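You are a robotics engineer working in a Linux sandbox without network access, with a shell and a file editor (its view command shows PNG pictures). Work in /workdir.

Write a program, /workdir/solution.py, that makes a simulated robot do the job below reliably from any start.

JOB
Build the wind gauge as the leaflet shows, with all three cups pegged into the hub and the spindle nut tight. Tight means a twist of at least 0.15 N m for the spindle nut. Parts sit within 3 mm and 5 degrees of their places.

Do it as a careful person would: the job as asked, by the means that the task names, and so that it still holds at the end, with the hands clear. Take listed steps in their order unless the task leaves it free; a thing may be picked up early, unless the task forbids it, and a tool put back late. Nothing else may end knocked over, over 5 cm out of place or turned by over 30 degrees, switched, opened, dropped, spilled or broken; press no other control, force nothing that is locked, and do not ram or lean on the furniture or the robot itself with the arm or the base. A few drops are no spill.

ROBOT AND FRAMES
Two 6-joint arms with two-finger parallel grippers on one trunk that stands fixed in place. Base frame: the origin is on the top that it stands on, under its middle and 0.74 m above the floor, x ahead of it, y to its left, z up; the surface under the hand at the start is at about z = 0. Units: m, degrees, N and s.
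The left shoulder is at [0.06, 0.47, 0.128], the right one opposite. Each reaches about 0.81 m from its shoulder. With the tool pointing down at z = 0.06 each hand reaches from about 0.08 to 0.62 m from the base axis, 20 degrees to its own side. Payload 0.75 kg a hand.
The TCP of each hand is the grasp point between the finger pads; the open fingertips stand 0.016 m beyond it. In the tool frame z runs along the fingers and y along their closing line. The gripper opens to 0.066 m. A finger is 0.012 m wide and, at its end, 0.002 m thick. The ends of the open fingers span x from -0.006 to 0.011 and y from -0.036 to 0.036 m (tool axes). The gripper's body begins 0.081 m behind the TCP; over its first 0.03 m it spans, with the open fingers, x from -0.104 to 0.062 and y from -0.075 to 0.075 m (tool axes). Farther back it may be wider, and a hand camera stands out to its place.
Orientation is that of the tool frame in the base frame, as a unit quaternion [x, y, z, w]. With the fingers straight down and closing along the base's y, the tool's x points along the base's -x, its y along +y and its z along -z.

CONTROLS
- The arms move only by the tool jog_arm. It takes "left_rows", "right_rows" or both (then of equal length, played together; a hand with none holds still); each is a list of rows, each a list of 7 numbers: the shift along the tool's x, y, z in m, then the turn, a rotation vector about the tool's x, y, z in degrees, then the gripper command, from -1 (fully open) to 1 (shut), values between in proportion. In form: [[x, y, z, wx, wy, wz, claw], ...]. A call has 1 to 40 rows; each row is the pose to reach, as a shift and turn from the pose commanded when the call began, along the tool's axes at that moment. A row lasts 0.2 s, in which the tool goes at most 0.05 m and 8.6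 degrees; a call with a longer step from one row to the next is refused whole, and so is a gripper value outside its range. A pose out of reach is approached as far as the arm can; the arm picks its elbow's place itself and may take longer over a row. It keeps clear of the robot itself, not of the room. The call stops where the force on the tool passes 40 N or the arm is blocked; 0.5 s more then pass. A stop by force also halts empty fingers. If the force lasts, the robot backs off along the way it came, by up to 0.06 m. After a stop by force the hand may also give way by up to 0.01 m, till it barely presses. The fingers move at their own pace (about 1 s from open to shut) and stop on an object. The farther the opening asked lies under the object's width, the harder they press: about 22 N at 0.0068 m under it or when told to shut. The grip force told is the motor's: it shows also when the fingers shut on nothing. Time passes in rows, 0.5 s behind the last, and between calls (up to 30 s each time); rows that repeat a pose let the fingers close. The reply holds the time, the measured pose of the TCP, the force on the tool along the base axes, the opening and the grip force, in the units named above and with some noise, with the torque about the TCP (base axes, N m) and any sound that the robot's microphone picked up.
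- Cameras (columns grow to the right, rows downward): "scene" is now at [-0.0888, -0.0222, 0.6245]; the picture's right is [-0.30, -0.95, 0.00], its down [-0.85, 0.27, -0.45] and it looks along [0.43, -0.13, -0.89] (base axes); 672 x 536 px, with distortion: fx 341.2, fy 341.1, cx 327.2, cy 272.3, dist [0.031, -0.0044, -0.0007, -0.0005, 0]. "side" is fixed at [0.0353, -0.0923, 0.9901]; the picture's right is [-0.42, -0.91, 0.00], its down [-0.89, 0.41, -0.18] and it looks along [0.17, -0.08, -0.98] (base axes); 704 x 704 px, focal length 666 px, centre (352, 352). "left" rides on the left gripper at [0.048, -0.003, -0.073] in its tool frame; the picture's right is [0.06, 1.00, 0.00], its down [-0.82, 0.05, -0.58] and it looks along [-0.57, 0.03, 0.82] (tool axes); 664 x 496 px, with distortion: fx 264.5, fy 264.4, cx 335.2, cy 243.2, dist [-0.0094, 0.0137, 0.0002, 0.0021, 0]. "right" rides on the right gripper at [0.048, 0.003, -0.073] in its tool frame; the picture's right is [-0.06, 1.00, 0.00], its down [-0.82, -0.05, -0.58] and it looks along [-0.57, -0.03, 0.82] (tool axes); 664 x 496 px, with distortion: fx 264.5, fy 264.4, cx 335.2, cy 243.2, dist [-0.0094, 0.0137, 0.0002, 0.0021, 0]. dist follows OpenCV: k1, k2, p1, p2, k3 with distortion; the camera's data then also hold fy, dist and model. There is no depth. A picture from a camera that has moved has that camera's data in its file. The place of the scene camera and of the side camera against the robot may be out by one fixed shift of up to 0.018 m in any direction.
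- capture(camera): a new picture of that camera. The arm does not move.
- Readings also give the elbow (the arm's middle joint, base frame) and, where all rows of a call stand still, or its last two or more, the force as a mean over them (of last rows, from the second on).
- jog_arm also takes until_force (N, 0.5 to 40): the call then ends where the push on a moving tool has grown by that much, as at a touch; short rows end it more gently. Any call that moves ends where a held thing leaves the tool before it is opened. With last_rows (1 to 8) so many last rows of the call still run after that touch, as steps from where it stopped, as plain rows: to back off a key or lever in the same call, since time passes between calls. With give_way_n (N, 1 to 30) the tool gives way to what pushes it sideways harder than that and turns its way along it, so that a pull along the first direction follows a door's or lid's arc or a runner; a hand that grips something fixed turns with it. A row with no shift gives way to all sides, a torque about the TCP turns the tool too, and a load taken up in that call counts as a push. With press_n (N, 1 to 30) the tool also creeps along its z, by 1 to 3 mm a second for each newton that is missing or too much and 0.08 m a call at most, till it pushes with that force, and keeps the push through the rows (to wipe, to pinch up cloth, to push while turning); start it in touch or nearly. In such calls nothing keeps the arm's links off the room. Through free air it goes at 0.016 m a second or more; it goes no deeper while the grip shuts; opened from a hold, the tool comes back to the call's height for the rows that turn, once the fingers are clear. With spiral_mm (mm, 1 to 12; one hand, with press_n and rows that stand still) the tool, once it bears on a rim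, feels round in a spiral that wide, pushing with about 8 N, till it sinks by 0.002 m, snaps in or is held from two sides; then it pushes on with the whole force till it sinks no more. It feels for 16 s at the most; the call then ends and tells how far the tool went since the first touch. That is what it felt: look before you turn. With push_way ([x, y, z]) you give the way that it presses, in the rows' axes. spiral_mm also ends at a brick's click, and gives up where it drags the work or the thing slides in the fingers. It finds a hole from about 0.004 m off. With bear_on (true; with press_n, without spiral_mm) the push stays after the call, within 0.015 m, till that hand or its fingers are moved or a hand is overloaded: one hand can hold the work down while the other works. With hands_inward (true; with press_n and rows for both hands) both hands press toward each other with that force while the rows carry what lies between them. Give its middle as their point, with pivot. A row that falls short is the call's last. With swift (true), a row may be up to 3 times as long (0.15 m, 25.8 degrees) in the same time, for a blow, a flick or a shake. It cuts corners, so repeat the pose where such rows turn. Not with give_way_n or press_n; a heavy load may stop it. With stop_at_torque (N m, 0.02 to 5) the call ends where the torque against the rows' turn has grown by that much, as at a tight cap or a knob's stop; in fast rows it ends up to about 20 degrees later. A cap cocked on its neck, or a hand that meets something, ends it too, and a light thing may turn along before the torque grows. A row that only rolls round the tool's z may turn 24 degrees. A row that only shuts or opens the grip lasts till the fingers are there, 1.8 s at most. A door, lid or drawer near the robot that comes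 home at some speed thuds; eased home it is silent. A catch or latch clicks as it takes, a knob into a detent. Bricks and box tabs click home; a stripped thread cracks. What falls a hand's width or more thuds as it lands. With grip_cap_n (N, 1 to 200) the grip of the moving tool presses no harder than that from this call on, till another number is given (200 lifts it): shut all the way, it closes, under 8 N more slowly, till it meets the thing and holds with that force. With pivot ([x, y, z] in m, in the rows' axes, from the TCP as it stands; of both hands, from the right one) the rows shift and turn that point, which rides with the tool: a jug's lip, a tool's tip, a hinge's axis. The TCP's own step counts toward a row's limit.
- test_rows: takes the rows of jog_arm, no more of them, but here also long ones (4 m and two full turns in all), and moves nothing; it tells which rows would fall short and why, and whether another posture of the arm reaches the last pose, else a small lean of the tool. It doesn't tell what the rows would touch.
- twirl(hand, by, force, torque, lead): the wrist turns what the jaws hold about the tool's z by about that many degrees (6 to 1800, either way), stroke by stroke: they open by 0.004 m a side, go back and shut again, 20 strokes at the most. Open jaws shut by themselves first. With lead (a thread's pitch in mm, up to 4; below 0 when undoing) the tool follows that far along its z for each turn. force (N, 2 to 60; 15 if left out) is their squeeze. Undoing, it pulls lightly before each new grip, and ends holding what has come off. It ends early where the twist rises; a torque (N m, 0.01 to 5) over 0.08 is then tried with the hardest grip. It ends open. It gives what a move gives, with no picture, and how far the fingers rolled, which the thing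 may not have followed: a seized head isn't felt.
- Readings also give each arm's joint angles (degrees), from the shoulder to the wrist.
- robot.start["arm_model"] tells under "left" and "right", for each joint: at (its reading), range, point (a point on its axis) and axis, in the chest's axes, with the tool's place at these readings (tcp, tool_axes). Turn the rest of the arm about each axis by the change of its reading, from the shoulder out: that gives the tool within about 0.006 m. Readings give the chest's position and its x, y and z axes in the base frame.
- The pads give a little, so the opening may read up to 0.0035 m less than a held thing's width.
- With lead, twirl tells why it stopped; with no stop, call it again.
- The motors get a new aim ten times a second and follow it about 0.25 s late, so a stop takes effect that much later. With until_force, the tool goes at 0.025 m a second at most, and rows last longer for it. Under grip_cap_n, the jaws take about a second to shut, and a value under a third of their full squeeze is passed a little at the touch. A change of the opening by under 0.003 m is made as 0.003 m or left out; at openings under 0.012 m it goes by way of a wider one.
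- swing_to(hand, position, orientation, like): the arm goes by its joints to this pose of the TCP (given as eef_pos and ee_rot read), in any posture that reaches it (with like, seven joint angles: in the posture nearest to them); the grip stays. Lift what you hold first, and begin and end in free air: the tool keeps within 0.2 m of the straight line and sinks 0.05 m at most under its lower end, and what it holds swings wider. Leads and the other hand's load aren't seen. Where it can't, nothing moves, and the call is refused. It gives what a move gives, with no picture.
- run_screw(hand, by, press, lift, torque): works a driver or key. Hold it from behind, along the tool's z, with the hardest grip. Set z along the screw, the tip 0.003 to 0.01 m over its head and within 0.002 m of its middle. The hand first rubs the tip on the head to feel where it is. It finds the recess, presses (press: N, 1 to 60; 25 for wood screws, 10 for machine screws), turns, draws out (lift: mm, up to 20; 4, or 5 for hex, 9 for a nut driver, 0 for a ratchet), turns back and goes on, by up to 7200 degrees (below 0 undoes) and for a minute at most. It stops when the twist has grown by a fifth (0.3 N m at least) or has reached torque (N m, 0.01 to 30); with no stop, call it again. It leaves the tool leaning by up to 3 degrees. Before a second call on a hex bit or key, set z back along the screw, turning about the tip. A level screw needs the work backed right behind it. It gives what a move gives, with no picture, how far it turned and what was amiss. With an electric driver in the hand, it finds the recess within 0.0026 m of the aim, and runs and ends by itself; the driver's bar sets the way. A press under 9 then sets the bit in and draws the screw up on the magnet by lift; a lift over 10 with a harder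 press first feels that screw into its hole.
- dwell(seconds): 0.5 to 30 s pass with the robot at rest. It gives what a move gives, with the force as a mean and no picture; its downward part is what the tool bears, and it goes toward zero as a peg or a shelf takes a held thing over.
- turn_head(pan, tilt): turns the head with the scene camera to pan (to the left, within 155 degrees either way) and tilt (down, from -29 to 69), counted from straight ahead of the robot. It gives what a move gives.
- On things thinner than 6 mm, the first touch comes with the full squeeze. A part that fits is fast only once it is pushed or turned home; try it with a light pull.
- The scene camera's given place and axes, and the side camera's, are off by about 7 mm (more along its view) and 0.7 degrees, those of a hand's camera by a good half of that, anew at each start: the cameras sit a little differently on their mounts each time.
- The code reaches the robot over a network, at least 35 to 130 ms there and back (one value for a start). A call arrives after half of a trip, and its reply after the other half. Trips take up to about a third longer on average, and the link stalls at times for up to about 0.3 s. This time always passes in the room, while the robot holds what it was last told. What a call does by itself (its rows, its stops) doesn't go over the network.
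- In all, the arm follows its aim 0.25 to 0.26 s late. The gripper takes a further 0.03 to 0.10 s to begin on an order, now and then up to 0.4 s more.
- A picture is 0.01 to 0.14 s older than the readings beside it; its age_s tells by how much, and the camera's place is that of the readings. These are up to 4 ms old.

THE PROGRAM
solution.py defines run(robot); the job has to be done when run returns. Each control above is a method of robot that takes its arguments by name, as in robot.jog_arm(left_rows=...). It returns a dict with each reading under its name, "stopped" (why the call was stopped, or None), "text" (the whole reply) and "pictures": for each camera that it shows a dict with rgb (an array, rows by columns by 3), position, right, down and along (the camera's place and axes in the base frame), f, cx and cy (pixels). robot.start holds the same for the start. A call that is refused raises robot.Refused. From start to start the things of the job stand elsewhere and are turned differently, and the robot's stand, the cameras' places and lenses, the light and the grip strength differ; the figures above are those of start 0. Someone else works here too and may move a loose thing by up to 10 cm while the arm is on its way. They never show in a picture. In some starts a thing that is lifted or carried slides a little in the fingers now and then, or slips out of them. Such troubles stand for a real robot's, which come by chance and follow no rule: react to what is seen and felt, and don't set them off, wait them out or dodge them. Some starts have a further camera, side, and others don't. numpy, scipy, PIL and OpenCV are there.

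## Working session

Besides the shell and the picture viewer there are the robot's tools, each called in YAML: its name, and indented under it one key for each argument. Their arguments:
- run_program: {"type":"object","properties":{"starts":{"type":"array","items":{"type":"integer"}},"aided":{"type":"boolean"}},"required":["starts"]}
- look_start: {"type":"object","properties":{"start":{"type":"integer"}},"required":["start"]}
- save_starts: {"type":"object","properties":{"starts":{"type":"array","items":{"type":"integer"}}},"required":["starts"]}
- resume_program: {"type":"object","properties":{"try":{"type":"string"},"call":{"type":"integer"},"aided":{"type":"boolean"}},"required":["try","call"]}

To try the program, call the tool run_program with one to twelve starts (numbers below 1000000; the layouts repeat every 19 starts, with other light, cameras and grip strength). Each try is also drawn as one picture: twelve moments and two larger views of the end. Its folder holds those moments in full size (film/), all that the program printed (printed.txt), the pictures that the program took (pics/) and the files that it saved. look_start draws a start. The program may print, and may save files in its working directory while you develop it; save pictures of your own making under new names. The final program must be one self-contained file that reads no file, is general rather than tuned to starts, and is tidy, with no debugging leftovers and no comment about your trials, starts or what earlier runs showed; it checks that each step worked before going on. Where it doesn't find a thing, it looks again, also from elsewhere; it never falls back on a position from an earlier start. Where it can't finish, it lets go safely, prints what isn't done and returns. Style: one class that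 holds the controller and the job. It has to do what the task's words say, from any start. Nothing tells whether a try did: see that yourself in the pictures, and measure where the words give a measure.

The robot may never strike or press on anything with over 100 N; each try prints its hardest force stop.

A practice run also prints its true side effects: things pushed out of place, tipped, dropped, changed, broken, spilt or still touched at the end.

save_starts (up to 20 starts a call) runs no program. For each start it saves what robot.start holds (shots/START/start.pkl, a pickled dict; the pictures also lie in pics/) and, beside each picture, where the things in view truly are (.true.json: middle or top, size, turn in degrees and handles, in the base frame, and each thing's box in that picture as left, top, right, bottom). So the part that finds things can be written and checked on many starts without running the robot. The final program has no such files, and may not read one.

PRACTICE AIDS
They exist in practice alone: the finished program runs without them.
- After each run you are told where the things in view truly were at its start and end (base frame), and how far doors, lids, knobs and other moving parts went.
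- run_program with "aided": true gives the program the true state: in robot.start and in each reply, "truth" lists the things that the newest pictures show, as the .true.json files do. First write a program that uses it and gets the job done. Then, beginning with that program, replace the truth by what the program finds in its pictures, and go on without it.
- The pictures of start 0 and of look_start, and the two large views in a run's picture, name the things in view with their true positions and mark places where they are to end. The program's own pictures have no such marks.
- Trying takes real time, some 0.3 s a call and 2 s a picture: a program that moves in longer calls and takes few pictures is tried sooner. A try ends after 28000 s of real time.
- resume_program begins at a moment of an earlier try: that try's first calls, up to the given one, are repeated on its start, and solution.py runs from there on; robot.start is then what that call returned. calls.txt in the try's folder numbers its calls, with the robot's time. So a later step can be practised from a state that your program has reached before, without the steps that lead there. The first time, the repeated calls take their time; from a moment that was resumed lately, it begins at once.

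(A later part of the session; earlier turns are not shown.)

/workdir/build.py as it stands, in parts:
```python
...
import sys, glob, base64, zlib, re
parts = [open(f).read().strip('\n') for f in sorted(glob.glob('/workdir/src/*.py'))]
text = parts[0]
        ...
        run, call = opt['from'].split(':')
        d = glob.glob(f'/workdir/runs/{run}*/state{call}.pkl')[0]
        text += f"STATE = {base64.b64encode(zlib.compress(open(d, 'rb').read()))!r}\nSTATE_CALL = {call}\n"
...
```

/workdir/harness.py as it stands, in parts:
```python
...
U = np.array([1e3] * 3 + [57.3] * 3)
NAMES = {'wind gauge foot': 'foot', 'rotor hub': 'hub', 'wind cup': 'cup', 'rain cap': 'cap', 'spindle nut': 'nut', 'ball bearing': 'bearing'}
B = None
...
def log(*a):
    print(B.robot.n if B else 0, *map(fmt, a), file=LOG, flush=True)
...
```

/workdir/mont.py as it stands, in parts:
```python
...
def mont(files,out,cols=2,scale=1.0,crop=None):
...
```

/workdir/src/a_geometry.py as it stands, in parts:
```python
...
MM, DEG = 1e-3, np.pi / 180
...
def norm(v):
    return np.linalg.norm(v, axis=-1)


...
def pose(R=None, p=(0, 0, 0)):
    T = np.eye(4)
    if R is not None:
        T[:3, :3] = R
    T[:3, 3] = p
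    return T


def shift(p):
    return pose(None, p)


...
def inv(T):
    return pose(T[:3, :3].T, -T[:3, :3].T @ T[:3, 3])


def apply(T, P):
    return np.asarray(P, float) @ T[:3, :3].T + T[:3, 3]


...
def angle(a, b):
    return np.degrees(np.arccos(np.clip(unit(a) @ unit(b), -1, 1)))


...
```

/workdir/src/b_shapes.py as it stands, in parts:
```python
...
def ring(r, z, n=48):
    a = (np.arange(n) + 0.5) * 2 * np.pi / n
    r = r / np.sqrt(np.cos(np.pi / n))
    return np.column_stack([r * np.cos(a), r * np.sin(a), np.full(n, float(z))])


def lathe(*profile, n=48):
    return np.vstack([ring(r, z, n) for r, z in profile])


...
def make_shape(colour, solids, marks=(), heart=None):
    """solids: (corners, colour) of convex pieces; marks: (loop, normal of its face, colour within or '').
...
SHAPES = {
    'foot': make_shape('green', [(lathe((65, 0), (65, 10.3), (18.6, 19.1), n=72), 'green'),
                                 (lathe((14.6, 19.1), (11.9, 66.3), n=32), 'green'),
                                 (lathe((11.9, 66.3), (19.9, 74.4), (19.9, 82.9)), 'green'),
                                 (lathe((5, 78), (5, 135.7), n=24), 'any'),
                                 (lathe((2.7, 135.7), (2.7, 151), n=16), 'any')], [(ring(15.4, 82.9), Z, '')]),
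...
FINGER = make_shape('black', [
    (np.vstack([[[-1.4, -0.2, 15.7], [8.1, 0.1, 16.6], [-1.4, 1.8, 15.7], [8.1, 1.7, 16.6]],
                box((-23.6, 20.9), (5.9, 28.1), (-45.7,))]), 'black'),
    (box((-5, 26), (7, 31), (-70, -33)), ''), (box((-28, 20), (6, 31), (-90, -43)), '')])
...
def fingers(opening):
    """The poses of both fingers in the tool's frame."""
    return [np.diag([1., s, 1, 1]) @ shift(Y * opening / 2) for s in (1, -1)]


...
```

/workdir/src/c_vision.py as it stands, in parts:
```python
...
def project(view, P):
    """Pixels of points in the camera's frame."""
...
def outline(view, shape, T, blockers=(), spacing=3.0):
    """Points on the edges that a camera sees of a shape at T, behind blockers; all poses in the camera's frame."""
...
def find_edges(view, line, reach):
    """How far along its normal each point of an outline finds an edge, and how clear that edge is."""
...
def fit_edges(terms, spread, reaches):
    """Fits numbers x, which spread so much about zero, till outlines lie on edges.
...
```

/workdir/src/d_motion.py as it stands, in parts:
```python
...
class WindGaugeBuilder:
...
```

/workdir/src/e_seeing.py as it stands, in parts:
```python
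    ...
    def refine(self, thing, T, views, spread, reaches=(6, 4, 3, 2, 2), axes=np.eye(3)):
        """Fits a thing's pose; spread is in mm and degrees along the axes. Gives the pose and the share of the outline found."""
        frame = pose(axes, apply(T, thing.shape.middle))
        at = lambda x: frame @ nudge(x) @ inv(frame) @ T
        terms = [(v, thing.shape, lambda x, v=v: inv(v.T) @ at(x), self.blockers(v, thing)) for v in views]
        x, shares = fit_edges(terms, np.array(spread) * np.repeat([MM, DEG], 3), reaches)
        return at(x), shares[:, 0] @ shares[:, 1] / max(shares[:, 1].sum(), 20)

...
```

```bash
cd /workdir; cut -c1-260 runs/022_start0/log.txt | head -150; ls runs/022_start0 | wc -l
```

```text
22 sighting left 0.95
22 sighting left 0.96
22 sighting left 1.00
22 sighting left 0.98
22 sighting left 0.96
22 sighting left 0.97
41 sighting right 0.97
41 sighting right 0.98
41 sighting right 1.00
41 sighting right 0.93
41 sighting right 0.89
41 sighting right 0.92
41 cal 12 [0.9 0.8 0.7 0.9 0.9] [333.9 -50.1] [ 0.3  0.   0.2 -0.5  1.1  0.2] [-0.   0.1  0.3 -0.2  0.7  0.4]
47 glance cup [150. -40.  12.] 0.49177405
52 inspect cup at [126.  -28.7   9.3] tilt 90 err [-3.   0.3  0.3] t90 share 0.95 [np.float64(0.95), np.float64(0.53), np.float64(0.34), np.float64(0.3)] 0.53
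55 glance cup [232.5 110.   12. ] 0.4886996
58 inspect cup at [228.1 132.2  17. ] tilt 90 err [-2.9  0.2  0. ] t90 share 0.97 [np.float64(0.97), np.float64(0.57), np.float64(0.35), np.float64(0.27)] 0.46
62 glance cup [332.5 140.   12. ] 0.59637934
67 inspect cup at [315.3 161.4  32.2] tilt 2 err [-2.7 -0.6 -0.8] t1 share 0.60 [np.float64(0.6), np.float64(0.38), np.float64(0.23), np.float64(0.23)] 0.64
70 glance cup [340.  202.5  12. ] 0.24424839
75 glance hub [ 307.5 -265.    12. ] 0.58010274
80 inspect hub at [ 308.5 -265.8   21.8] tilt 0 err [-3.5  0.2 -2.2] t0 share 0.95 [np.float64(0.95), np.float64(0.8), np.float64(0.74), np.float64(0.69)] 0.68
83 glance cap [ 302.5 -180.    12. ] 0.6798855
86 inspect cap at [ 304.8 -183.6   10.4] tilt 12 err [-4.2  0.4 -1.6] t12 share 1.00 [np.float64(1.0), np.float64(0.99), np.float64(0.99), np.float64(0.99)] 0.68
91 glance bearing [340. 210.  12.] 0.23
94 glance bearing [325.  132.5  12. ] 0.25
98 glance nut [ 157.5 -110.    12. ] 0.6877565
101 inspect nut at [ 158.1 -112.1    9.6] tilt 26 err [-3.9 -0.1  2.6] t0 share 0.78 [np.float64(0.74), np.float64(0.74), np.float64(0.76), np.float64(0.78)] 0.67
105 REFUSED swing_to it found no way there; nothing moved
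113 gauge  share 0.96 [ 0.2 -0.1 -0.1  0.2 -0.   0. ] [1.  0.9]
113 confirm bearing at [334.4 -50.3 152.3] tilt 1 err [104.4 362.7 145.3] t0 share 0.16 0.03 [ 0.2 -0.  65.4  0.2  0.6 -0. ]
120 glance cup [332.5 137.5  12. ] 0.58887917
125 inspect cup at [315.4 162.   30.8] tilt 0 err [-2.6  0.  -2.2] t1 share 0.78 [np.float64(0.78), np.float64(0.49), np.float64(0.49), np.float64(0.26)] 0.6
129 glance bearing [ 225. -410.   12.] 0.66
134 inspect bearing at [ 225.2 -412.9    6.1] tilt 0 err [-4.8  0.1 -0.9] t0 share 0.95 [np.float64(0.94), np.float64(0.9), np.float64(0.76), np.float64(0.88)] 0.71
134 plan bearing right 0.57 3.34 [   4.1  -29.   145.1   10.8   65.9 -103.6] [-0.   0.2 -1. ]
136 pick bearing at [ 225.2 -413.     5.9] tilt 0 err [-4.8  0.  -1.1] t0 share 0.96 [-0.  -0.1 -0.2 -0.  -0.  -0. ]
140 pick bearing at [ 225.4 -412.9    6.1] tilt 0 err [-4.6  0.1 -0.9] t0 share 0.91 [ 0.2  0.1  0.1  0.   0.  -0.2]
142 at grasp [ 0.6 -0.1 -0.4 -0.2  0.  -0.4]
143 shut 29.00
145 load bearing at [ 225.6 -412.8   35.4] tilt 1 err [-4.4  0.2 -1.6] t0 share 0.88 [-0.1 -0.1  0.3  0.1  0.7 -0. ]
150 load bearing at [345.1 -89.1 180.3] tilt 0 err [-2.9 -1.1 -1.7] t1 share 0.94 [-0.2  0.   0.5  0.  -0.5 -0. ]
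150 gauge  share 1.00 [-0.5 -0.5  0.1  0.2  0.2  0. ] [1.]
159 over [334.6 -52.  175.5] ('bearing', [0.337, -0.05, 0.162], -74.0, 1) ('foot', [0.337, -0.05, 0.076], -90.0, 0)
167 blocked 54.72 51.00
168 TEXT jog_arm the right tool went since the first touch: [0.0, -0.0014, -0.0559] | stopped in row 2 (right hand): it sank and bears again, or is held from two sides; the commanded pose is now the measured one
168 felt [-0.  -0.8 -1.2  1.2 -0.6  0.3]
168 lowered bearing -1.16
177 gauge  share 0.90 [ 0.5  0.3  0.4  0.2 -0.   0. ] [0.9 0.9]
177 confirm bearing at [334.1 -50.7  85.6] tilt 1 err [-2.9 -0.7 -1.4] t0 share 0.98 0.78 [-0.2 -0.2 -1.3  0.2  0.8 -0.4]
177 snapshot ['hub', 'cup', 'cup', 'cup', 'cap', 'nut'] clock 234.50 cpu 32.01
177 plan hub right 0.00 0.00 [ 39.9  -2.7 115.4   0.   67.3 -81.5] [ 0.  0. -1.]
179 pick hub at [ 307.5 -265.7   21.5] tilt 0 err [-4.5  0.3 -2.5] t0 share 0.95 [-0.9  0.1 -0.3  0.   0.  -0.1]
184 pick hub at [ 307.7 -265.6   21.4] tilt 0 err [-4.3  0.4 -2.6] t0 share 0.95 [ 0.2  0.1 -0.1  0.   0.   0.2]
188 at grasp [ 0.6 -0.6  0.   0.  -0.3  0.1]
189 shut 19.20
191 load hub at [ 307.1 -266.3   51.7] tilt 1 err [-3.9 -0.3 -2.3] t0 share 0.99 [ 0.2  0.3  0.2 -0.1 -0.8 -0.3]
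193 load hub at [332.  -90.2 186.7] tilt 0 err [-3.  -1.2 -2.3] t1 share 0.99 [ 0.1  0.  -0.2  0.   0.3 -0.1]
193 gauge  share 1.00 [-0.2 -0.4 -0.1  0.2  0.2  0. ] [1. 1.]
203 over [334.6 -53.  196.2] ('hub', [0.338, -0.05, 0.175], 60.0, 1) ('foot', [0.337, -0.05, 0.076], -90.0, 0)
219 blocked 3.51 0.50
220 TEXT jog_arm the right tool went since the first touch: [-0.0007, 0.0018, -0.0031]
220 felt [-0.5  3.5  0.   0.4 -1.  -0.9]
221 lowered hub -0.27
230 gauge  share 0.65 [0.3 0.8 0.2 0.1 0.  0. ] [0.9 0.8 0.1 0.2]
230 confirm hub at [334.1 -50.  108.8] tilt 0 err [-2.9  0.  -1.2] t0 share 0.97 0.73 [-0.1  0.2 -0.8 -0.  -0.1 -0.9]
230 snapshot ['cup', 'cup', 'cup', 'cap', 'nut'] clock 312.40 cpu 36.11
230 room cap 0.80 []
233 pick cap at [ 305.1 -183.8   10.6] tilt 12 err [-3.9  0.2 -1.4] t12 share 1.00 [ 0.2 -0.2  0.2 -0.1  0.1  0.1]
236 pick cap at [ 305.  -183.8   10.5] tilt 12 err [-4.   0.2 -1.5] t12 share 1.00 [-0.   0.1 -0.1  0.1 -0.   0.2]
241 at grasp [ 0.6 -0.7  0.2  0.  -0.   0.3]
242 shut 54.70
244 load cap at [ 303.6 -184.2   39.6] tilt 12 err [-3.4 -0.2 -1.4] t12 share 0.95 [-0.1 -0.   0.3 -0.1 -0.5 -0. ]
246 load cap at [ 379.1 -269.6   75.7] tilt 1 err [-3.9 -0.6 -1.3] t0 share 0.99 [-0.  -0.   0.   0.   0.2  0. ]
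255 glance cap [ 379.  -270.2   15.3] 0.6748228
258 inspect cap at [ 377.7 -269.6   12.5] tilt 0 err [-4.3 -0.6 -1.5] t0 share 0.96 [np.float64(0.98), np.float64(0.96), np.float64(0.96), np.float64(0.97)] 0.72
258 room nut 0.86 3.94
258 plan cup left 3.16 6.51 [ -55.7   -1.6  117.8   -8.4   56.9 -132.6] [-0.1 -1.  -0. ]
261 pick cup at [227.2 132.9  16.3] tilt 91 err [-3.8  0.9 -0.7] t90 share 1.00 [-0.8  0.7 -0.3 -0.2 -1.2 -0. ]
264 pick cup at [227.4 132.7  16. ] tilt 91 err [-3.6  0.7 -1. ] t90 share 0.99 [ 0.3 -0.2 -0.1  0.  -0.4 -0.1]
270 at grasp [-0.2 -0.9 -0.2 -0.   0.1 -0.1]
271 shut 7.00
273 load cup at [227.6 132.6  46.1] tilt 91 err [-3.4  0.6 -0.9] t91 share 0.96 [ 0.3 -0.1 -0.2  0.1 -0.1  0.3]
274 REFUSED swing_to it found no way there; nothing moved
277 load cup at [294.3 331.   69.9] tilt 91 err [-4.7  0.  -1.1] t90 share 0.99 [-0.3  0.3 -1.2  0.6 -3.1 -0.4]
285 glance cup [307.  353.   20.7] 0.6774481
288 inspect cup at [291.9 330.5   9.4] tilt 90 err [-5.1  0.5  0.4] t90 share 0.96 [np.float64(0.96), np.float64(0.65), np.float64(0.52), np.float64(0.4)] 0.71
294 rotor turned -6 0.5424302
294 gauge  share 0.82 [-0.9  1.2 -0.3 -0.  -0.3  5.4] [1.  0.7 0.  0.  0.7 0.8]
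294 plan cup right 7.21 8.60 [72.  16.8 97.2 21.9 61.8 97. ] [-0.6 -0.8 -0. ]
298 pick cup at [126.2 -28.8   8.9] tilt 91 err [-2.8  0.2 -0.1] t90 share 0.98 [ 0.2 -0.1  0.1  0.8 -0.2  0.1]
304 pick cup at [126.2 -28.9   8.7] tilt 92 err [-2.8  0.1 -0.3] t90 share 0.89 [-0.2 -0.3  0.4  0.8 -0.2  0.3]
308 at grasp [-0.1 -0.3 -0.7  0.2  0.2 -0.2]
309 shut 7.00
311 load cup at [125.9 -29.7  38.5] tilt 92 err [-3.1  0.3 -0.5] t93 share 0.92 [ 0.4 -0.1 -1.  -0.5  0.5 -0.2]
312 REFUSED swing_to it found no way there; nothing moved
316 load cup at [142.7 -27.4  73. ] tilt 91 err [-3.3  0.6 -0. ] t91 share 0.91 [ 0.1  0.1 -0.2 -0.7 -0.  -0.1]
325 glance cup [156.4  -6.1  19.8] 0.66731995
329 inspect cup at [143.  -27.8   8.5] tilt 90 err [-4.   0.2 -0.5] t90 share 0.89 [np.float64(0.89), np.float64(0.57), np.float64(0.43), np.float64(0.39)] 0.7
336 rotor turned 0 0.7156073
336 gauge  share 0.80 [ 0.2  0.2 -0.1  0.  -0.4  0.8] [0.5 1.  0.  0.  0.8 0.9]
336 plan cup right 0.87 2.86 [80.  17.4 92.8  0.3 69.1 19.8] [-0.2 -1.  -0. ]
339 pick cup at [143.1 -27.9   8.8] tilt 91 err [-3.9  0.1 -0.2] t90 share 0.96 [ 0.1 -0.2  1.2 -0.4  1.   0.1]
343 pick cup at [143.1 -28.1   9.3] tilt 91 err [-3.9 -0.1  0.3] t90 share 0.92 [ 0.  -0.3  0.8 -0.4  0.1  0.1]
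349 at grasp [-1.  -0.3 -0.9 -0.   0.3  0.1]
350 shut 7.00
351 TEXT jog_arm stopped in row 7 (right hand): the held thing left the tool; the commanded pose is now the measured one
351 SETBACK the cup slipped out of the fingers
359 rotor turned -3 0.5873024
359 gauge  share 0.93 [ 0.2 -1.3 -0.8  0.1  0.   2.7] [0.9 0.9 0.  0.  0.8 0.9]
359 confirm cup at [372.7   3.9 131.7] tilt 0 err [  54.7 -158.1   98.7] t1 share 0.05 0.03 [-1.6  3.7 12.   0.1 -0.4  0.6]
359 plan cup left 4.85 7.93 [-46.3  -7.3 125.9  10.6  65.   67.6] [-0.1 -1.  -0. ]
362 pick cup at [292.1 330.3   8.4] tilt 91 err [-4.9  0.3 -0.6] t90 share 0.99 [ 0.4 -0.4 -0.6  0.6  1.   0.3]
365 pick cup at [292.3 330.3   8.3] tilt 92 err [-4.7  0.3 -0.7] t90 share 0.92 [ 0.2 -0.  -0.   0.5  0.4  0. ]
369 at grasp [-0.2  0.6 -0.2  0.1 -0.1 -0.3]
370 shut 7.00
372 load cup at [292.2 329.6  39.6] tilt 92 err [-4.8  0.6 -1.4] t91 share 0.94 [-0.1  0.4 -0.4  0.3 -0.3 -0.6]
374 REFUSED swing_to it found no way there; nothing moved
377 load cup at [292.7 330.2  73.1] tilt 90 err [-4.3  0.2 -0.9] t90 share 0.97 [ 0.   0.   0.1 -0.1 -0.  -0.1]
385 glance cup [317.9 330.3  19.9] 0.68134815
388 inspect cup at [291.7 330.5   9.4] tilt 90 err [-4.3  0.5  0.4] t90 share 0.90 [np.float64(0.9), np.float64(0.6), np.float64(0.45), np.float64(0.43)] 0.72
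394 rotor turned 0 0.63729566
394 gauge  share 0.96 [-0.6  1.1 -0.4 -0.2 -0.2  0.2] [1.  0.9 0.  0.  0.9 1. ]
394 confirm cup at [378.1  -3.  131.2] tilt 0 err [  60.1 -165.    98.2] t1 share 0.03 0.04 [ 3.9 -4.1 11.9  0.1  0.3 -0. ]
416 rotor turned 3 0.51797813
416 gauge  share 0.86 [ 0.9 -1.7 -0.3  0.2  0.3  1.6] [0.8 1.  0.  0.  0.8 0.8]
416 plan cup left 3.17 12.78 [-27.9  -4.5 122.9  -5.1  71.3 -26. ] [-0.4 -0.9 -0. ]
419 pick cup at [291.9 329.9   8.7] tilt 90 err [-4.1 -0.1 -0.3] t90 share 0.94 [ 0.1 -0.8 -0.4 -0.5  0.6  0.2]
425 pick cup at [291.9 329.8   8.5] tilt 90 err [-4.1 -0.2 -0.5] t90 share 0.95 [ 0.1 -0.1 -0.6  0.3 -0.6 -0. ]
430 at grasp [0.  0.3 0.2 0.1 0.1 0. ]
431 shut 7.00
433 load cup at [291.3 329.4  38.4] tilt 90 err [-3.7  0.4 -0.6] t90 share 0.88 [ 0.1 -0.2 -0.9 -0.4  0.4 -0.1]
435 REFUSED swing_to it found no way there; nothing moved
438 load cup at [287.5 324.3  71. ] tilt 90 err [-4.5  0.3  0. ] t90 share 0.83 [-0.1 -0.  -0.1  0.4  0.2  0.1]
446 glance cup [299.8 302.7  20. ] 0.63286614
449 inspect cup at [287.  325.2   9.3] tilt 90 err [-4.   0.2  0.3] t90 share 0.91 [np.float64(0.91), np.float64(0.56), np.float64(0.45), np.float64(0.53)] 0.75
455 rotor turned 3 0.61060476
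455 gauge  share 0.71 [-0.2  1.2  0.1  0.2 -0.3 -3.6] [0.9 0.5 0.  0.  0.7 0.7]
455 confirm cup at [294.3   0.2 137.4] tilt 0 err [ -23.7 -161.8  104.4] t1 share 0.04 0.05 [ 2.2  0.4 17.8  0.1  0.2  0.7]
475 rotor turned -3 0.7109875
475 gauge  share 0.94 [-0.4 -0.6 -1.1  0.1 -0.1  4.1] [1.  0.9 0.  0.  0.9 1. ]
475 plan cup left 1.15 8.37 [-35.9  -4.4 122.9   5.1  71.6  21.4] [-0.4 -0.9 -0. ]
477 pick cup at [287.  325.1   8.5] tilt 88 err [-4.   0.1 -0.5] t90 share 0.99 [ 0.6 -0.1 -1.9 -1.5  2.3 -0.7]
480 pick cup at [287.2 325.    8.2] tilt 88 err [-3.8 -0.  -0.8] t90 share 0.85 [ 0.2 -0.1 -0.6 -0.3 -0.9  0. ]
482 at grasp [-0.6  0.2 -0.5  0.2  0.1  0.2]
483 shut 7.00
485 load cup at [286.9 324.6  38.1] tilt 88 err [-4.1  0.6 -0.9] t89 share 0.88 [ 0.1  0.1  0.3 -0.1 -0.4 -0.2]
487 REFUSED swing_to it found no way there; nothing moved
490 load cup at [285.6 328.1  71.6] tilt 90 err [-4.4  0.1 -0.4] t91 share 0.91 [ 0.4 -0.5 -1.1 -0.1  0.9 -0.5]
498 glance cup [262.2 329.7  20.9] 0.6630878
246
```

View /workdir/runs/022_start0/film.png

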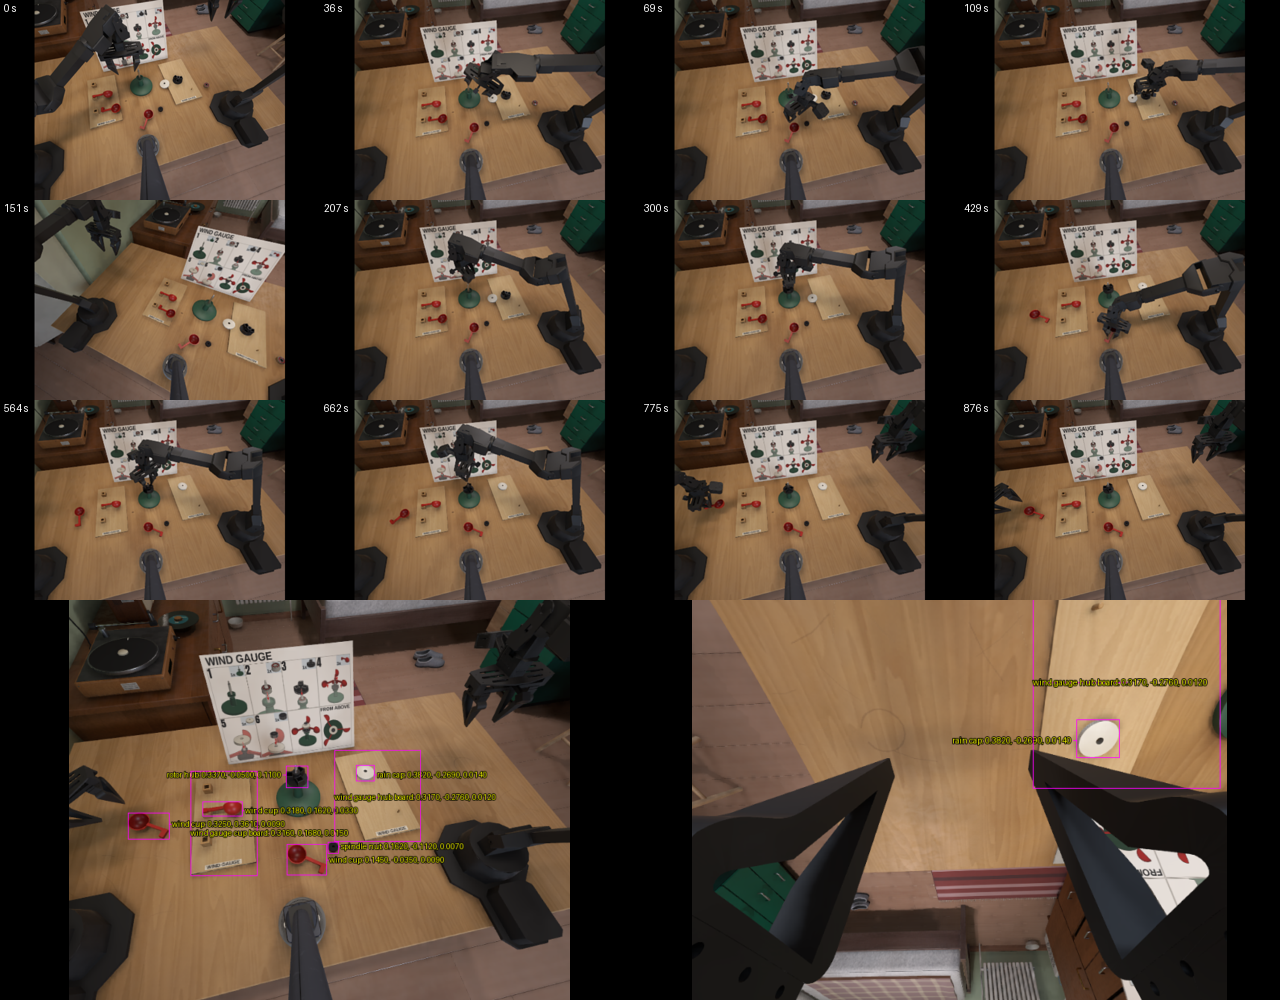

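```bash
cd /workdir; grep -n -i "swing" runs/022_start0/calls.txt | sed -n '1,3p'; sed -n '103,107p;272,275p;310,313p;372,375p;349,353p' runs/022_start0/calls.txt | cut -c1-400; sed -n '151,260p' runs/022_start0/log.txt | cut -c1-200 | grep -v -E "pick|load|gauge|confirm"; ls runs/022_start0/*.jpg | head -40
```

```text
1:1 1.4 s swing_to
2:2 3.8 s swing_to
5:5 7.3 s swing_to
103 132.9 s capture
104 135.7 s swing_to
105 138.5 s jog_arm
106 143.3 s swing_to
107 144.5 s swing_to
272 379.3 s capture
273 383.9 s jog_arm
274 387.6 s swing_to
275 387.6 s capture
310 436.9 s jog_arm
311 439.6 s swing_to
312 440.9 s swing_to
313 440.9 s capture
349 490.4 s jog_arm
350 491.6 s swing_to
351 493.4 s jog_arm
352 494.4 s jog_arm
353 494.4 s capture
372 527.3 s swing_to
373 527.3 s capture
374 529.4 s jog_arm
375 530.4 s jog_arm
501 inspect cup at [289.7 329.3   9.1] tilt 88 err [-4.3  0.3  0.1] t90 share 0.86 [np.float64(0.86), np.float64(0.57), np.float64(0.49), np.float64(0.44)] 0.74
507 rotor turned 0 0.57915294
529 rotor turned 0 0.6273776
529 plan cup left 3.47 10.31 [-31.4  -6.6 124.2   2.1  63.3 148.1] [-0.2 -1.  -0. ]
540 at grasp [-0.1 -0.1  0.4 -0.3 -0.2 -0.1]
541 shut 7.00
545 REFUSED swing_to it found no way there; nothing moved
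556 glance cup [320.3 301.8  21.3] 0.6457347
559 inspect cup at [320.6 329.8   9.2] tilt 89 err [-4.4  0.8  0.2] t90 share 0.82 [np.float64(0.82), np.float64(0.46), np.float64(0.36), np.float64(0.34)] 0.7
565 rotor turned 3 0.6864347
587 rotor turned -6 0.6692935
587 plan cup left 2.22 8.44 [-15.   -9.1 127.7 -11.6  60.1  80.9] [-0.1 -1.  -0. ]
595 at grasp [ 0.2 -0.3  0.8  0.1 -0.1  0. ]
596 shut 7.00
600 REFUSED swing_to it found no way there; nothing moved
612 glance cup [336.2 384.   21.1] 0.60755736
615 inspect cup at [319.7 360.7   8.9] tilt 90 err [-5.3 -0.3 -0.1] t90 share 0.84 [np.float64(0.84), np.float64(0.57), np.float64(0.41), np.float64(0.42)] 0.7
616 REFUSED swing_to it found no way there; nothing moved
runs/022_start0/o0052_inspect0.jpg
runs/022_start0/o0052_inspect1.jpg
runs/022_start0/o0058_inspect0.jpg
runs/022_start0/o0058_inspect1.jpg
runs/022_start0/o0067_inspect0.jpg
runs/022_start0/o0067_inspect1.jpg
runs/022_start0/o0080_inspect0.jpg
runs/022_start0/o0080_inspect1.jpg
runs/022_start0/o0086_inspect0.jpg
runs/022_start0/o0086_inspect1.jpg
runs/022_start0/o0101_inspect0.jpg
runs/022_start0/o0101_inspect1.jpg
runs/022_start0/o0113_confirm0.jpg
runs/022_start0/o0113_confirm1.jpg
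runs/022_start0/o0113_gauge0.jpg
runs/022_start0/o0113_gauge1.jpg
runs/022_start0/o0125_inspect0.jpg
runs/022_start0/o0125_inspect1.jpg
runs/022_start0/o0134_inspect0.jpg
runs/022_start0/o0134_inspect1.jpg
runs/022_start0/o0136_pick0.jpg
runs/022_start0/o0140_pick0.jpg
runs/022_start0/o0145_load0.jpg
runs/022_start0/o0150_gauge0.jpg
runs/022_start0/o0150_load0.jpg
runs/022_start0/o0177_confirm0.jpg
runs/022_start0/o0177_confirm1.jpg
runs/022_start0/o0177_gauge0.jpg
runs/022_start0/o0177_gauge1.jpg
runs/022_start0/o0179_pick0.jpg
runs/022_start0/o0184_pick0.jpg
runs/022_start0/o0191_load0.jpg
runs/022_start0/o0193_gauge0.jpg
runs/022_start0/o0193_load0.jpg
runs/022_start0/o0230_confirm0.jpg
runs/022_start0/o0230_confirm1.jpg
runs/022_start0/o0230_gauge0.jpg
runs/022_start0/o0230_gauge1.jpg
runs/022_start0/o0233_pick0.jpg
runs/022_start0/o0236_pick0.jpg
```

```bash
cd /workdir/runs/022_start0; python3 ../../mont.py /workdir/v/a.jpg 2 0.55 o0067_inspect0.jpg o0067_inspect1.jpg o0101_inspect0.jpg o0101_inspect1.jpg o0230_gauge0.jpg o0230_gauge1.jpg; cat ../../mont.py
```

```text
import sys,cv2,numpy as np
def mont(files,out,cols=2,scale=1.0,crop=None):
    ims=[]
    for f in files:
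        im=cv2.imread(f) if isinstance(f,str) else f
        if crop: im=im[crop[1]:crop[3],crop[0]:crop[2]]
        im=cv2.resize(im,None,fx=scale,fy=scale,interpolation=cv2.INTER_CUBIC if scale>1 else cv2.INTER_AREA)
        if isinstance(f,str): cv2.putText(im,f.split('/')[-1],(3,14),0,0.5,(0,255,255),1)
        ims.append(im)
    h=max(i.shape[0] for i in ims); w=max(i.shape[1] for i in ims)
    ims=[cv2.copyMakeBorder(i,0,h-i.shape[0],0,w-i.shape[1],cv2.BORDER_CONSTANT) for i in ims]
    while len(ims)%cols: ims.append(np.zeros_like(ims[0]))
    cv2.imwrite(out,np.vstack([np.hstack(ims[i:i+cols]) for i in range(0,len(ims),cols)]))
if __name__=='__main__':
    mont(sys.argv[4:],sys.argv[1],int(sys.argv[2]),float(sys.argv[3]))
```

View /workdir/v/a.jpg

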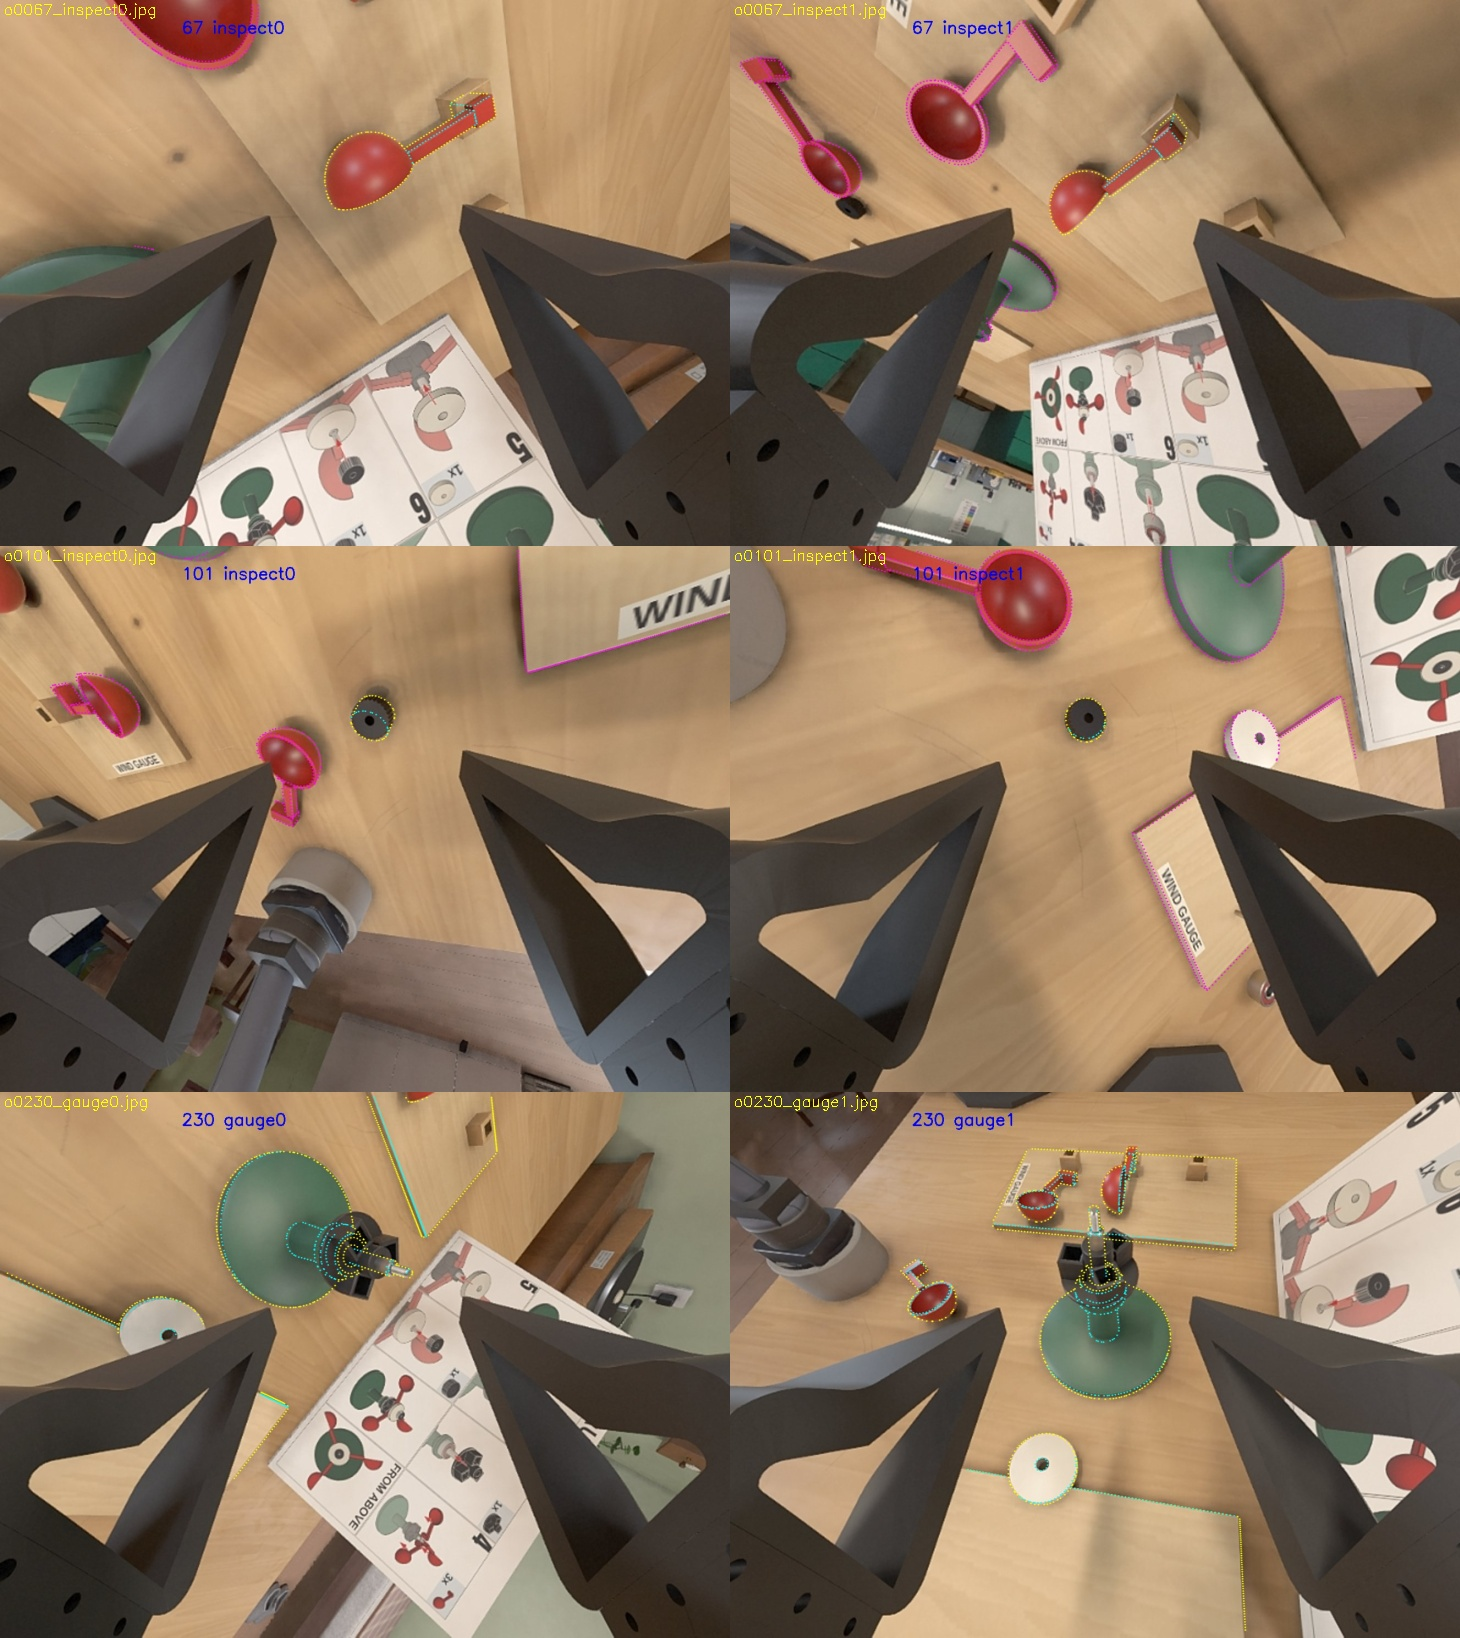

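```bash
cd /workdir; cat dev.py; cat > off.py <<'EOF'
"""Offline access to the whole program: off.load(run, call) gives a builder from a snapshot; off.view(run, n) a saved view."""
import glob, pickle, re, numpy as np, cv2
parts = [open(f).read().strip('\n') for f in sorted(glob.glob('/workdir/src/*.py'))]
text = parts[0]
for p in parts[1:]:
    text += ('\n\n' if p.startswith('    ') else '\n\n\n') + p
exec(re.sub(r'^( *)log(_\w+)?\(.*\n', r'\1pass\n', text + '\n', flags=re.M), globals())
np.set_printoptions(precision=1, suppress=True, linewidth=200)
U = np.array([1e3] * 3 + [57.3] * 3)
NAMES = {'wind gauge foot': 'foot', 'rotor hub': 'hub', 'wind cup': 'cup', 'rain cap': 'cap', 'spindle nut': 'nut', 'ball bearing': 'bearing'}
def folder(run): return glob.glob(f'/workdir/runs/{run}*')[0]
def load(run, call=None):
    if call is None: call = min(int(re.findall(r'state(\d+)', f)[0]) for f in glob.glob(folder(run) + '/state*.pkl'))
    b = WindGaugeBuilder.__new__(WindGaugeBuilder)
    b.__dict__.update(pickle.load(open(f'{folder(run)}/state{call}.pkl', 'rb')))
    for t in b.things: t.shape = SHAPES[t.kind]
    return b
def view(run, n):
    d = pickle.load(open(f'{folder(run)}/view{n}.pkl', 'rb'))
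    v = Record(**d); v.rgb = cv2.imdecode(d['rgb'], 1).astype(np.float32)
    v.blockers = [(FINGER, inv(v.mount) @ F) for F in fingers(v.opening)]
    v.tool = v.T @ inv(v.mount)
    return v
def zoom(v, items, point, half=40, k=6, blockers=None):
    c = project(v, apply(inv(v.T), point)).astype(int) - half
    im = np.clip(255 * (np.maximum(v.rgb[..., ::-1], 0) / 255) ** 0.6, 0, 255).astype(np.uint8)
    im = cv2.warpAffine(im, np.float32([[k, 0, -(c[0] - 0.5) * k - 0.5], [0, k, -(c[1] - 0.5) * k - 0.5]]), (2 * half * k,) * 2, flags=cv2.INTER_CUBIC)
    for shape, T in items:
        l = outline(v, shape, inv(v.T) @ T, v.blockers if blockers is None else blockers)
        for p, o in zip(l.uv, l.outer):
            cv2.circle(im, tuple((((p - c + 0.5) * k - 0.5) * 16).astype(int)), 20, (0, 255, 255) if o else (255, 255, 0), -1, cv2.LINE_AA, 4)
    return im
EOF
cat > t20.py <<'EOF'
from off import *
from mont import mont
b=load('022',177)
nut=b.parts('nut',False)[0]
print(sorted(int(re.findall(r'view(\d+)',f)[0]) for f in glob.glob(folder('022')+'/view*.pkl'))[:40])
vs=[view('022',n) for n in (98,101)]
T,s=b.refine(nut,pose(None,[.158,-.112,0]),vs,(4,4,4,.01,.01,.01))
print(T[:3,3]/MM,s)
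mont([zoom(v,it,T[:3,3]+.007*Z,30,7) for it in ([],[(nut.shape,T)]) for v in vs],'v/a.jpg',4,1)
EOF
python3 t20.py
```

```text
import pickle,time,sys,json
for f in ('a_geometry','b_shapes','c_vision'): exec(open(f'/workdir/src/{f}.py').read())
np.set_printoptions(precision=2,suppress=True,linewidth=200)
from mont import mont
from vis import draw
def joints(r,h):
    q=DEG*np.delete(r[h+'_joint angles'],2)*mirror(h)
    T=pose(Rotation.from_quat(r[h+'_ee_rot']).as_matrix(),r[h+'_eef_pos'])
    F=links(h,q); w=np.r_[[1/(0.1*MM)]*3,[1/(0.05*DEG)]*3]
    A=np.vstack([jacobian(F,F[-1][:3,3])*w[:,None],np.eye(6)/(0.04*DEG)])
    return q+np.linalg.lstsq(A,np.r_[gap(F[-1],T)*w,np.zeros(6)],rcond=None)[0]
U=np.array([1e3]*3+[57.3]*3)
[7, 10, 13, 16, 19, 22, 26, 29, 32, 35, 38, 41, 47, 52, 55, 58, 62, 67, 70, 75, 80, 83, 86, 91, 94, 98, 101, 110, 113, 120, 125, 129, 134, 136, 140, 145, 150, 174, 177, 179]
[ 158.5 -111.6    0.3] 0.7530864197530864
```

View /workdir/v/a.jpg

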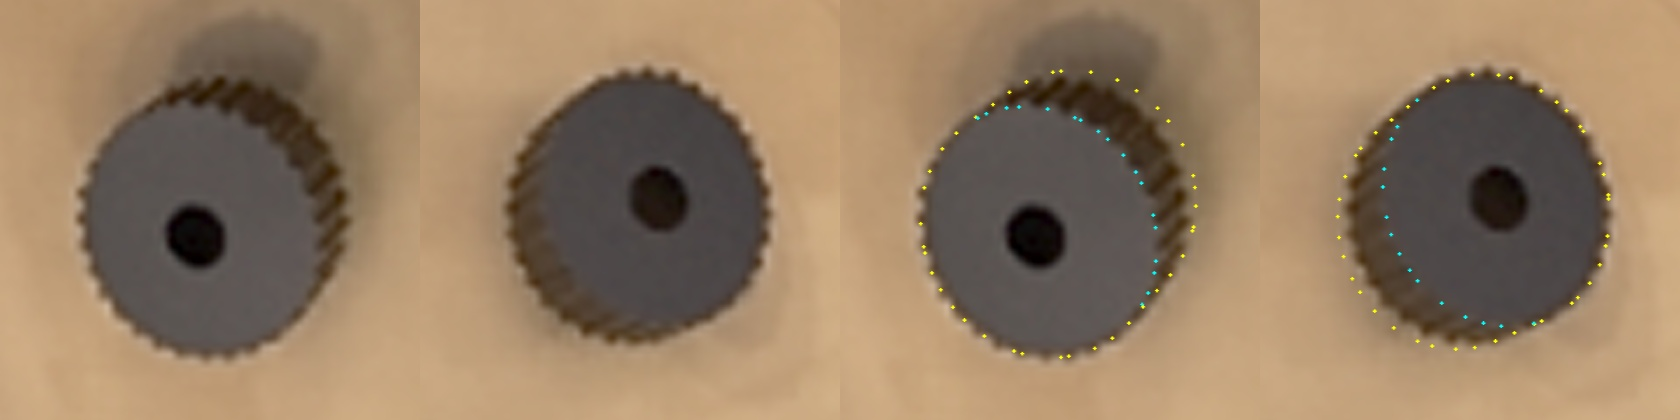

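```bash
cd /workdir; cat > t20.py <<'EOF'
from off import *
from mont import mont
b=load('022',177)
nut=b.parts('nut',False)[0]
T=pose(None,[.1583,-.1118,-0.0005])
ims=[]
for n in sorted(int(re.findall(r'view(\d+)',f)[0]) for f in glob.glob(folder('022')+'/view*.pkl')):
    if n<45: continue
    v=view('022',n); P=apply(inv(v.T),T[:3,3]); uv=project(v,P)
    a=angle(v.T[:3,3]-T[:3,3],Z)
    if P[2]>0 and 20<uv[0]<640 and 20<uv[1]<470 and len(outline(v,nut.shape,inv(v.T)@T,v.blockers).P)>15: ims.append((norm(P)/np.sin(a*DEG)**2,n,a,norm(P),v))
ims.sort(key=lambda i:i[0]); print([(i[1],round(i[2]),round(i[3],2)) for i in ims[:8]])
mont([zoom(i[-1],[],T[:3,3]+.007*Z,30,6) for i in ims[:8]],'v/a.jpg',4,1)
print([t for t in v.truth if 'nut' in t['name']])
EOF
python3 t20.py; ls runs/02[01]*/ runs/019*/ | head -60
```

```text
[(184, 60, np.float64(0.3)), (145, 72, np.float64(0.39)), (140, 73, np.float64(0.39)), (86, 55, np.float64(0.31)), (136, 68, np.float64(0.41)), (233, 43, np.float64(0.23)), (179, 53, np.float64(0.32)), (134, 62, np.float64(0.42))]
[{'name': 'spindle nut', 'centre': [0.162, -0.112, 0.007], 'size': [0.026, 0.026, 0.014], 'yaw': -138.0, 'tilt': 0, 'foot_top_z': [0.0, 0.014]}]
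runs/019_start0/:
calls.txt
film
film.png
o0389_end.jpg
pics
printed.txt
solution.py
state358.pkl
state389.pkl

runs/020_start0/:
calls.txt
film
film.png
pics
printed.txt
solution.py
state438.pkl

runs/021_start0/:
calls.txt
film
film.png
printed.txt
solution.py
```

View /workdir/v/a.jpg

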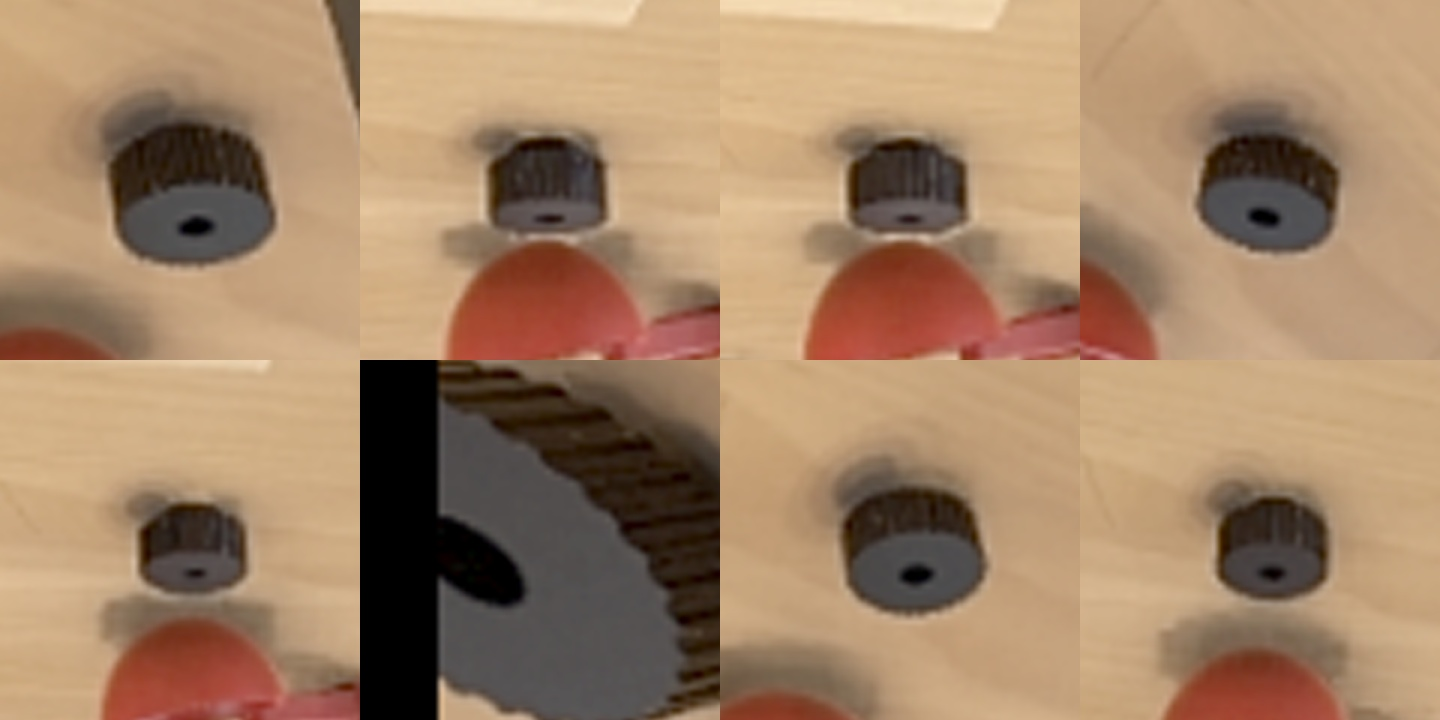

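```bash
cd /workdir; cat > t20.py <<'EOF'
from off import *
from mont import mont
T=pose(None,[.1583,-.1118,-0.0005])
vs=[view('022',n) for n in (184,145,140,86,136,179,134,98,101)]
def res(shape,show=False):
    out=[];ims=[]
    for v in vs:
        at=lambda x: inv(v.T)@shift(x)@T
        x,sh=fit_edges([(v,shape,at,v.blockers)],[1.5*MM]*3,(5,3,2,2))
        l=outline(v,shape,at(x),v.blockers,1.0); off,cl=find_edges(v,l,2)
        o=off[l.outer]; out.append((np.sqrt(np.mean(np.minimum((o-o.mean())**2,1))),o.mean()))
        if show: ims.append(zoom(v,[(shape,shift(x)@T)],T[:3,3]+.007*Z,25,7))
    if show: mont(ims[:8],'v/a.jpg',4,1)
    return np.mean(out,0)
def nut(R,h0,rc,H=14): return make_shape('black',[(lathe((R,h0),(R,H),n=32),'black'),(lathe((rc,0),(rc,h0),n=24),'black')],[(ring(3,H,16),Z,'')])
np.set_printoptions(precision=3)
r=[]
for R in (12.4,12.7):
  for h0 in (2,2.5,3,3.5,4):
    for rc in (6,7,8,9):
        r.append((*res(nut(R,h0,rc)),R,h0,rc))
r.sort(); print(np.array(r[:8]))
res(nut(*r[0][2:]),True)
EOF
python3 t20.py
```

```text
[[ 0.294 -0.065 12.7    4.     7.   ]
 [ 0.295 -0.043 12.7    4.     6.   ]
 [ 0.297  0.17  12.4    4.     6.   ]
 [ 0.306  0.147 12.4    4.     7.   ]
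 [ 0.323  0.057 12.4    3.5    6.   ]
 [ 0.325  0.037 12.4    3.5    7.   ]
 [ 0.33  -0.113 12.7    4.     8.   ]
 [ 0.337 -0.146 12.7    3.5    6.   ]]
```

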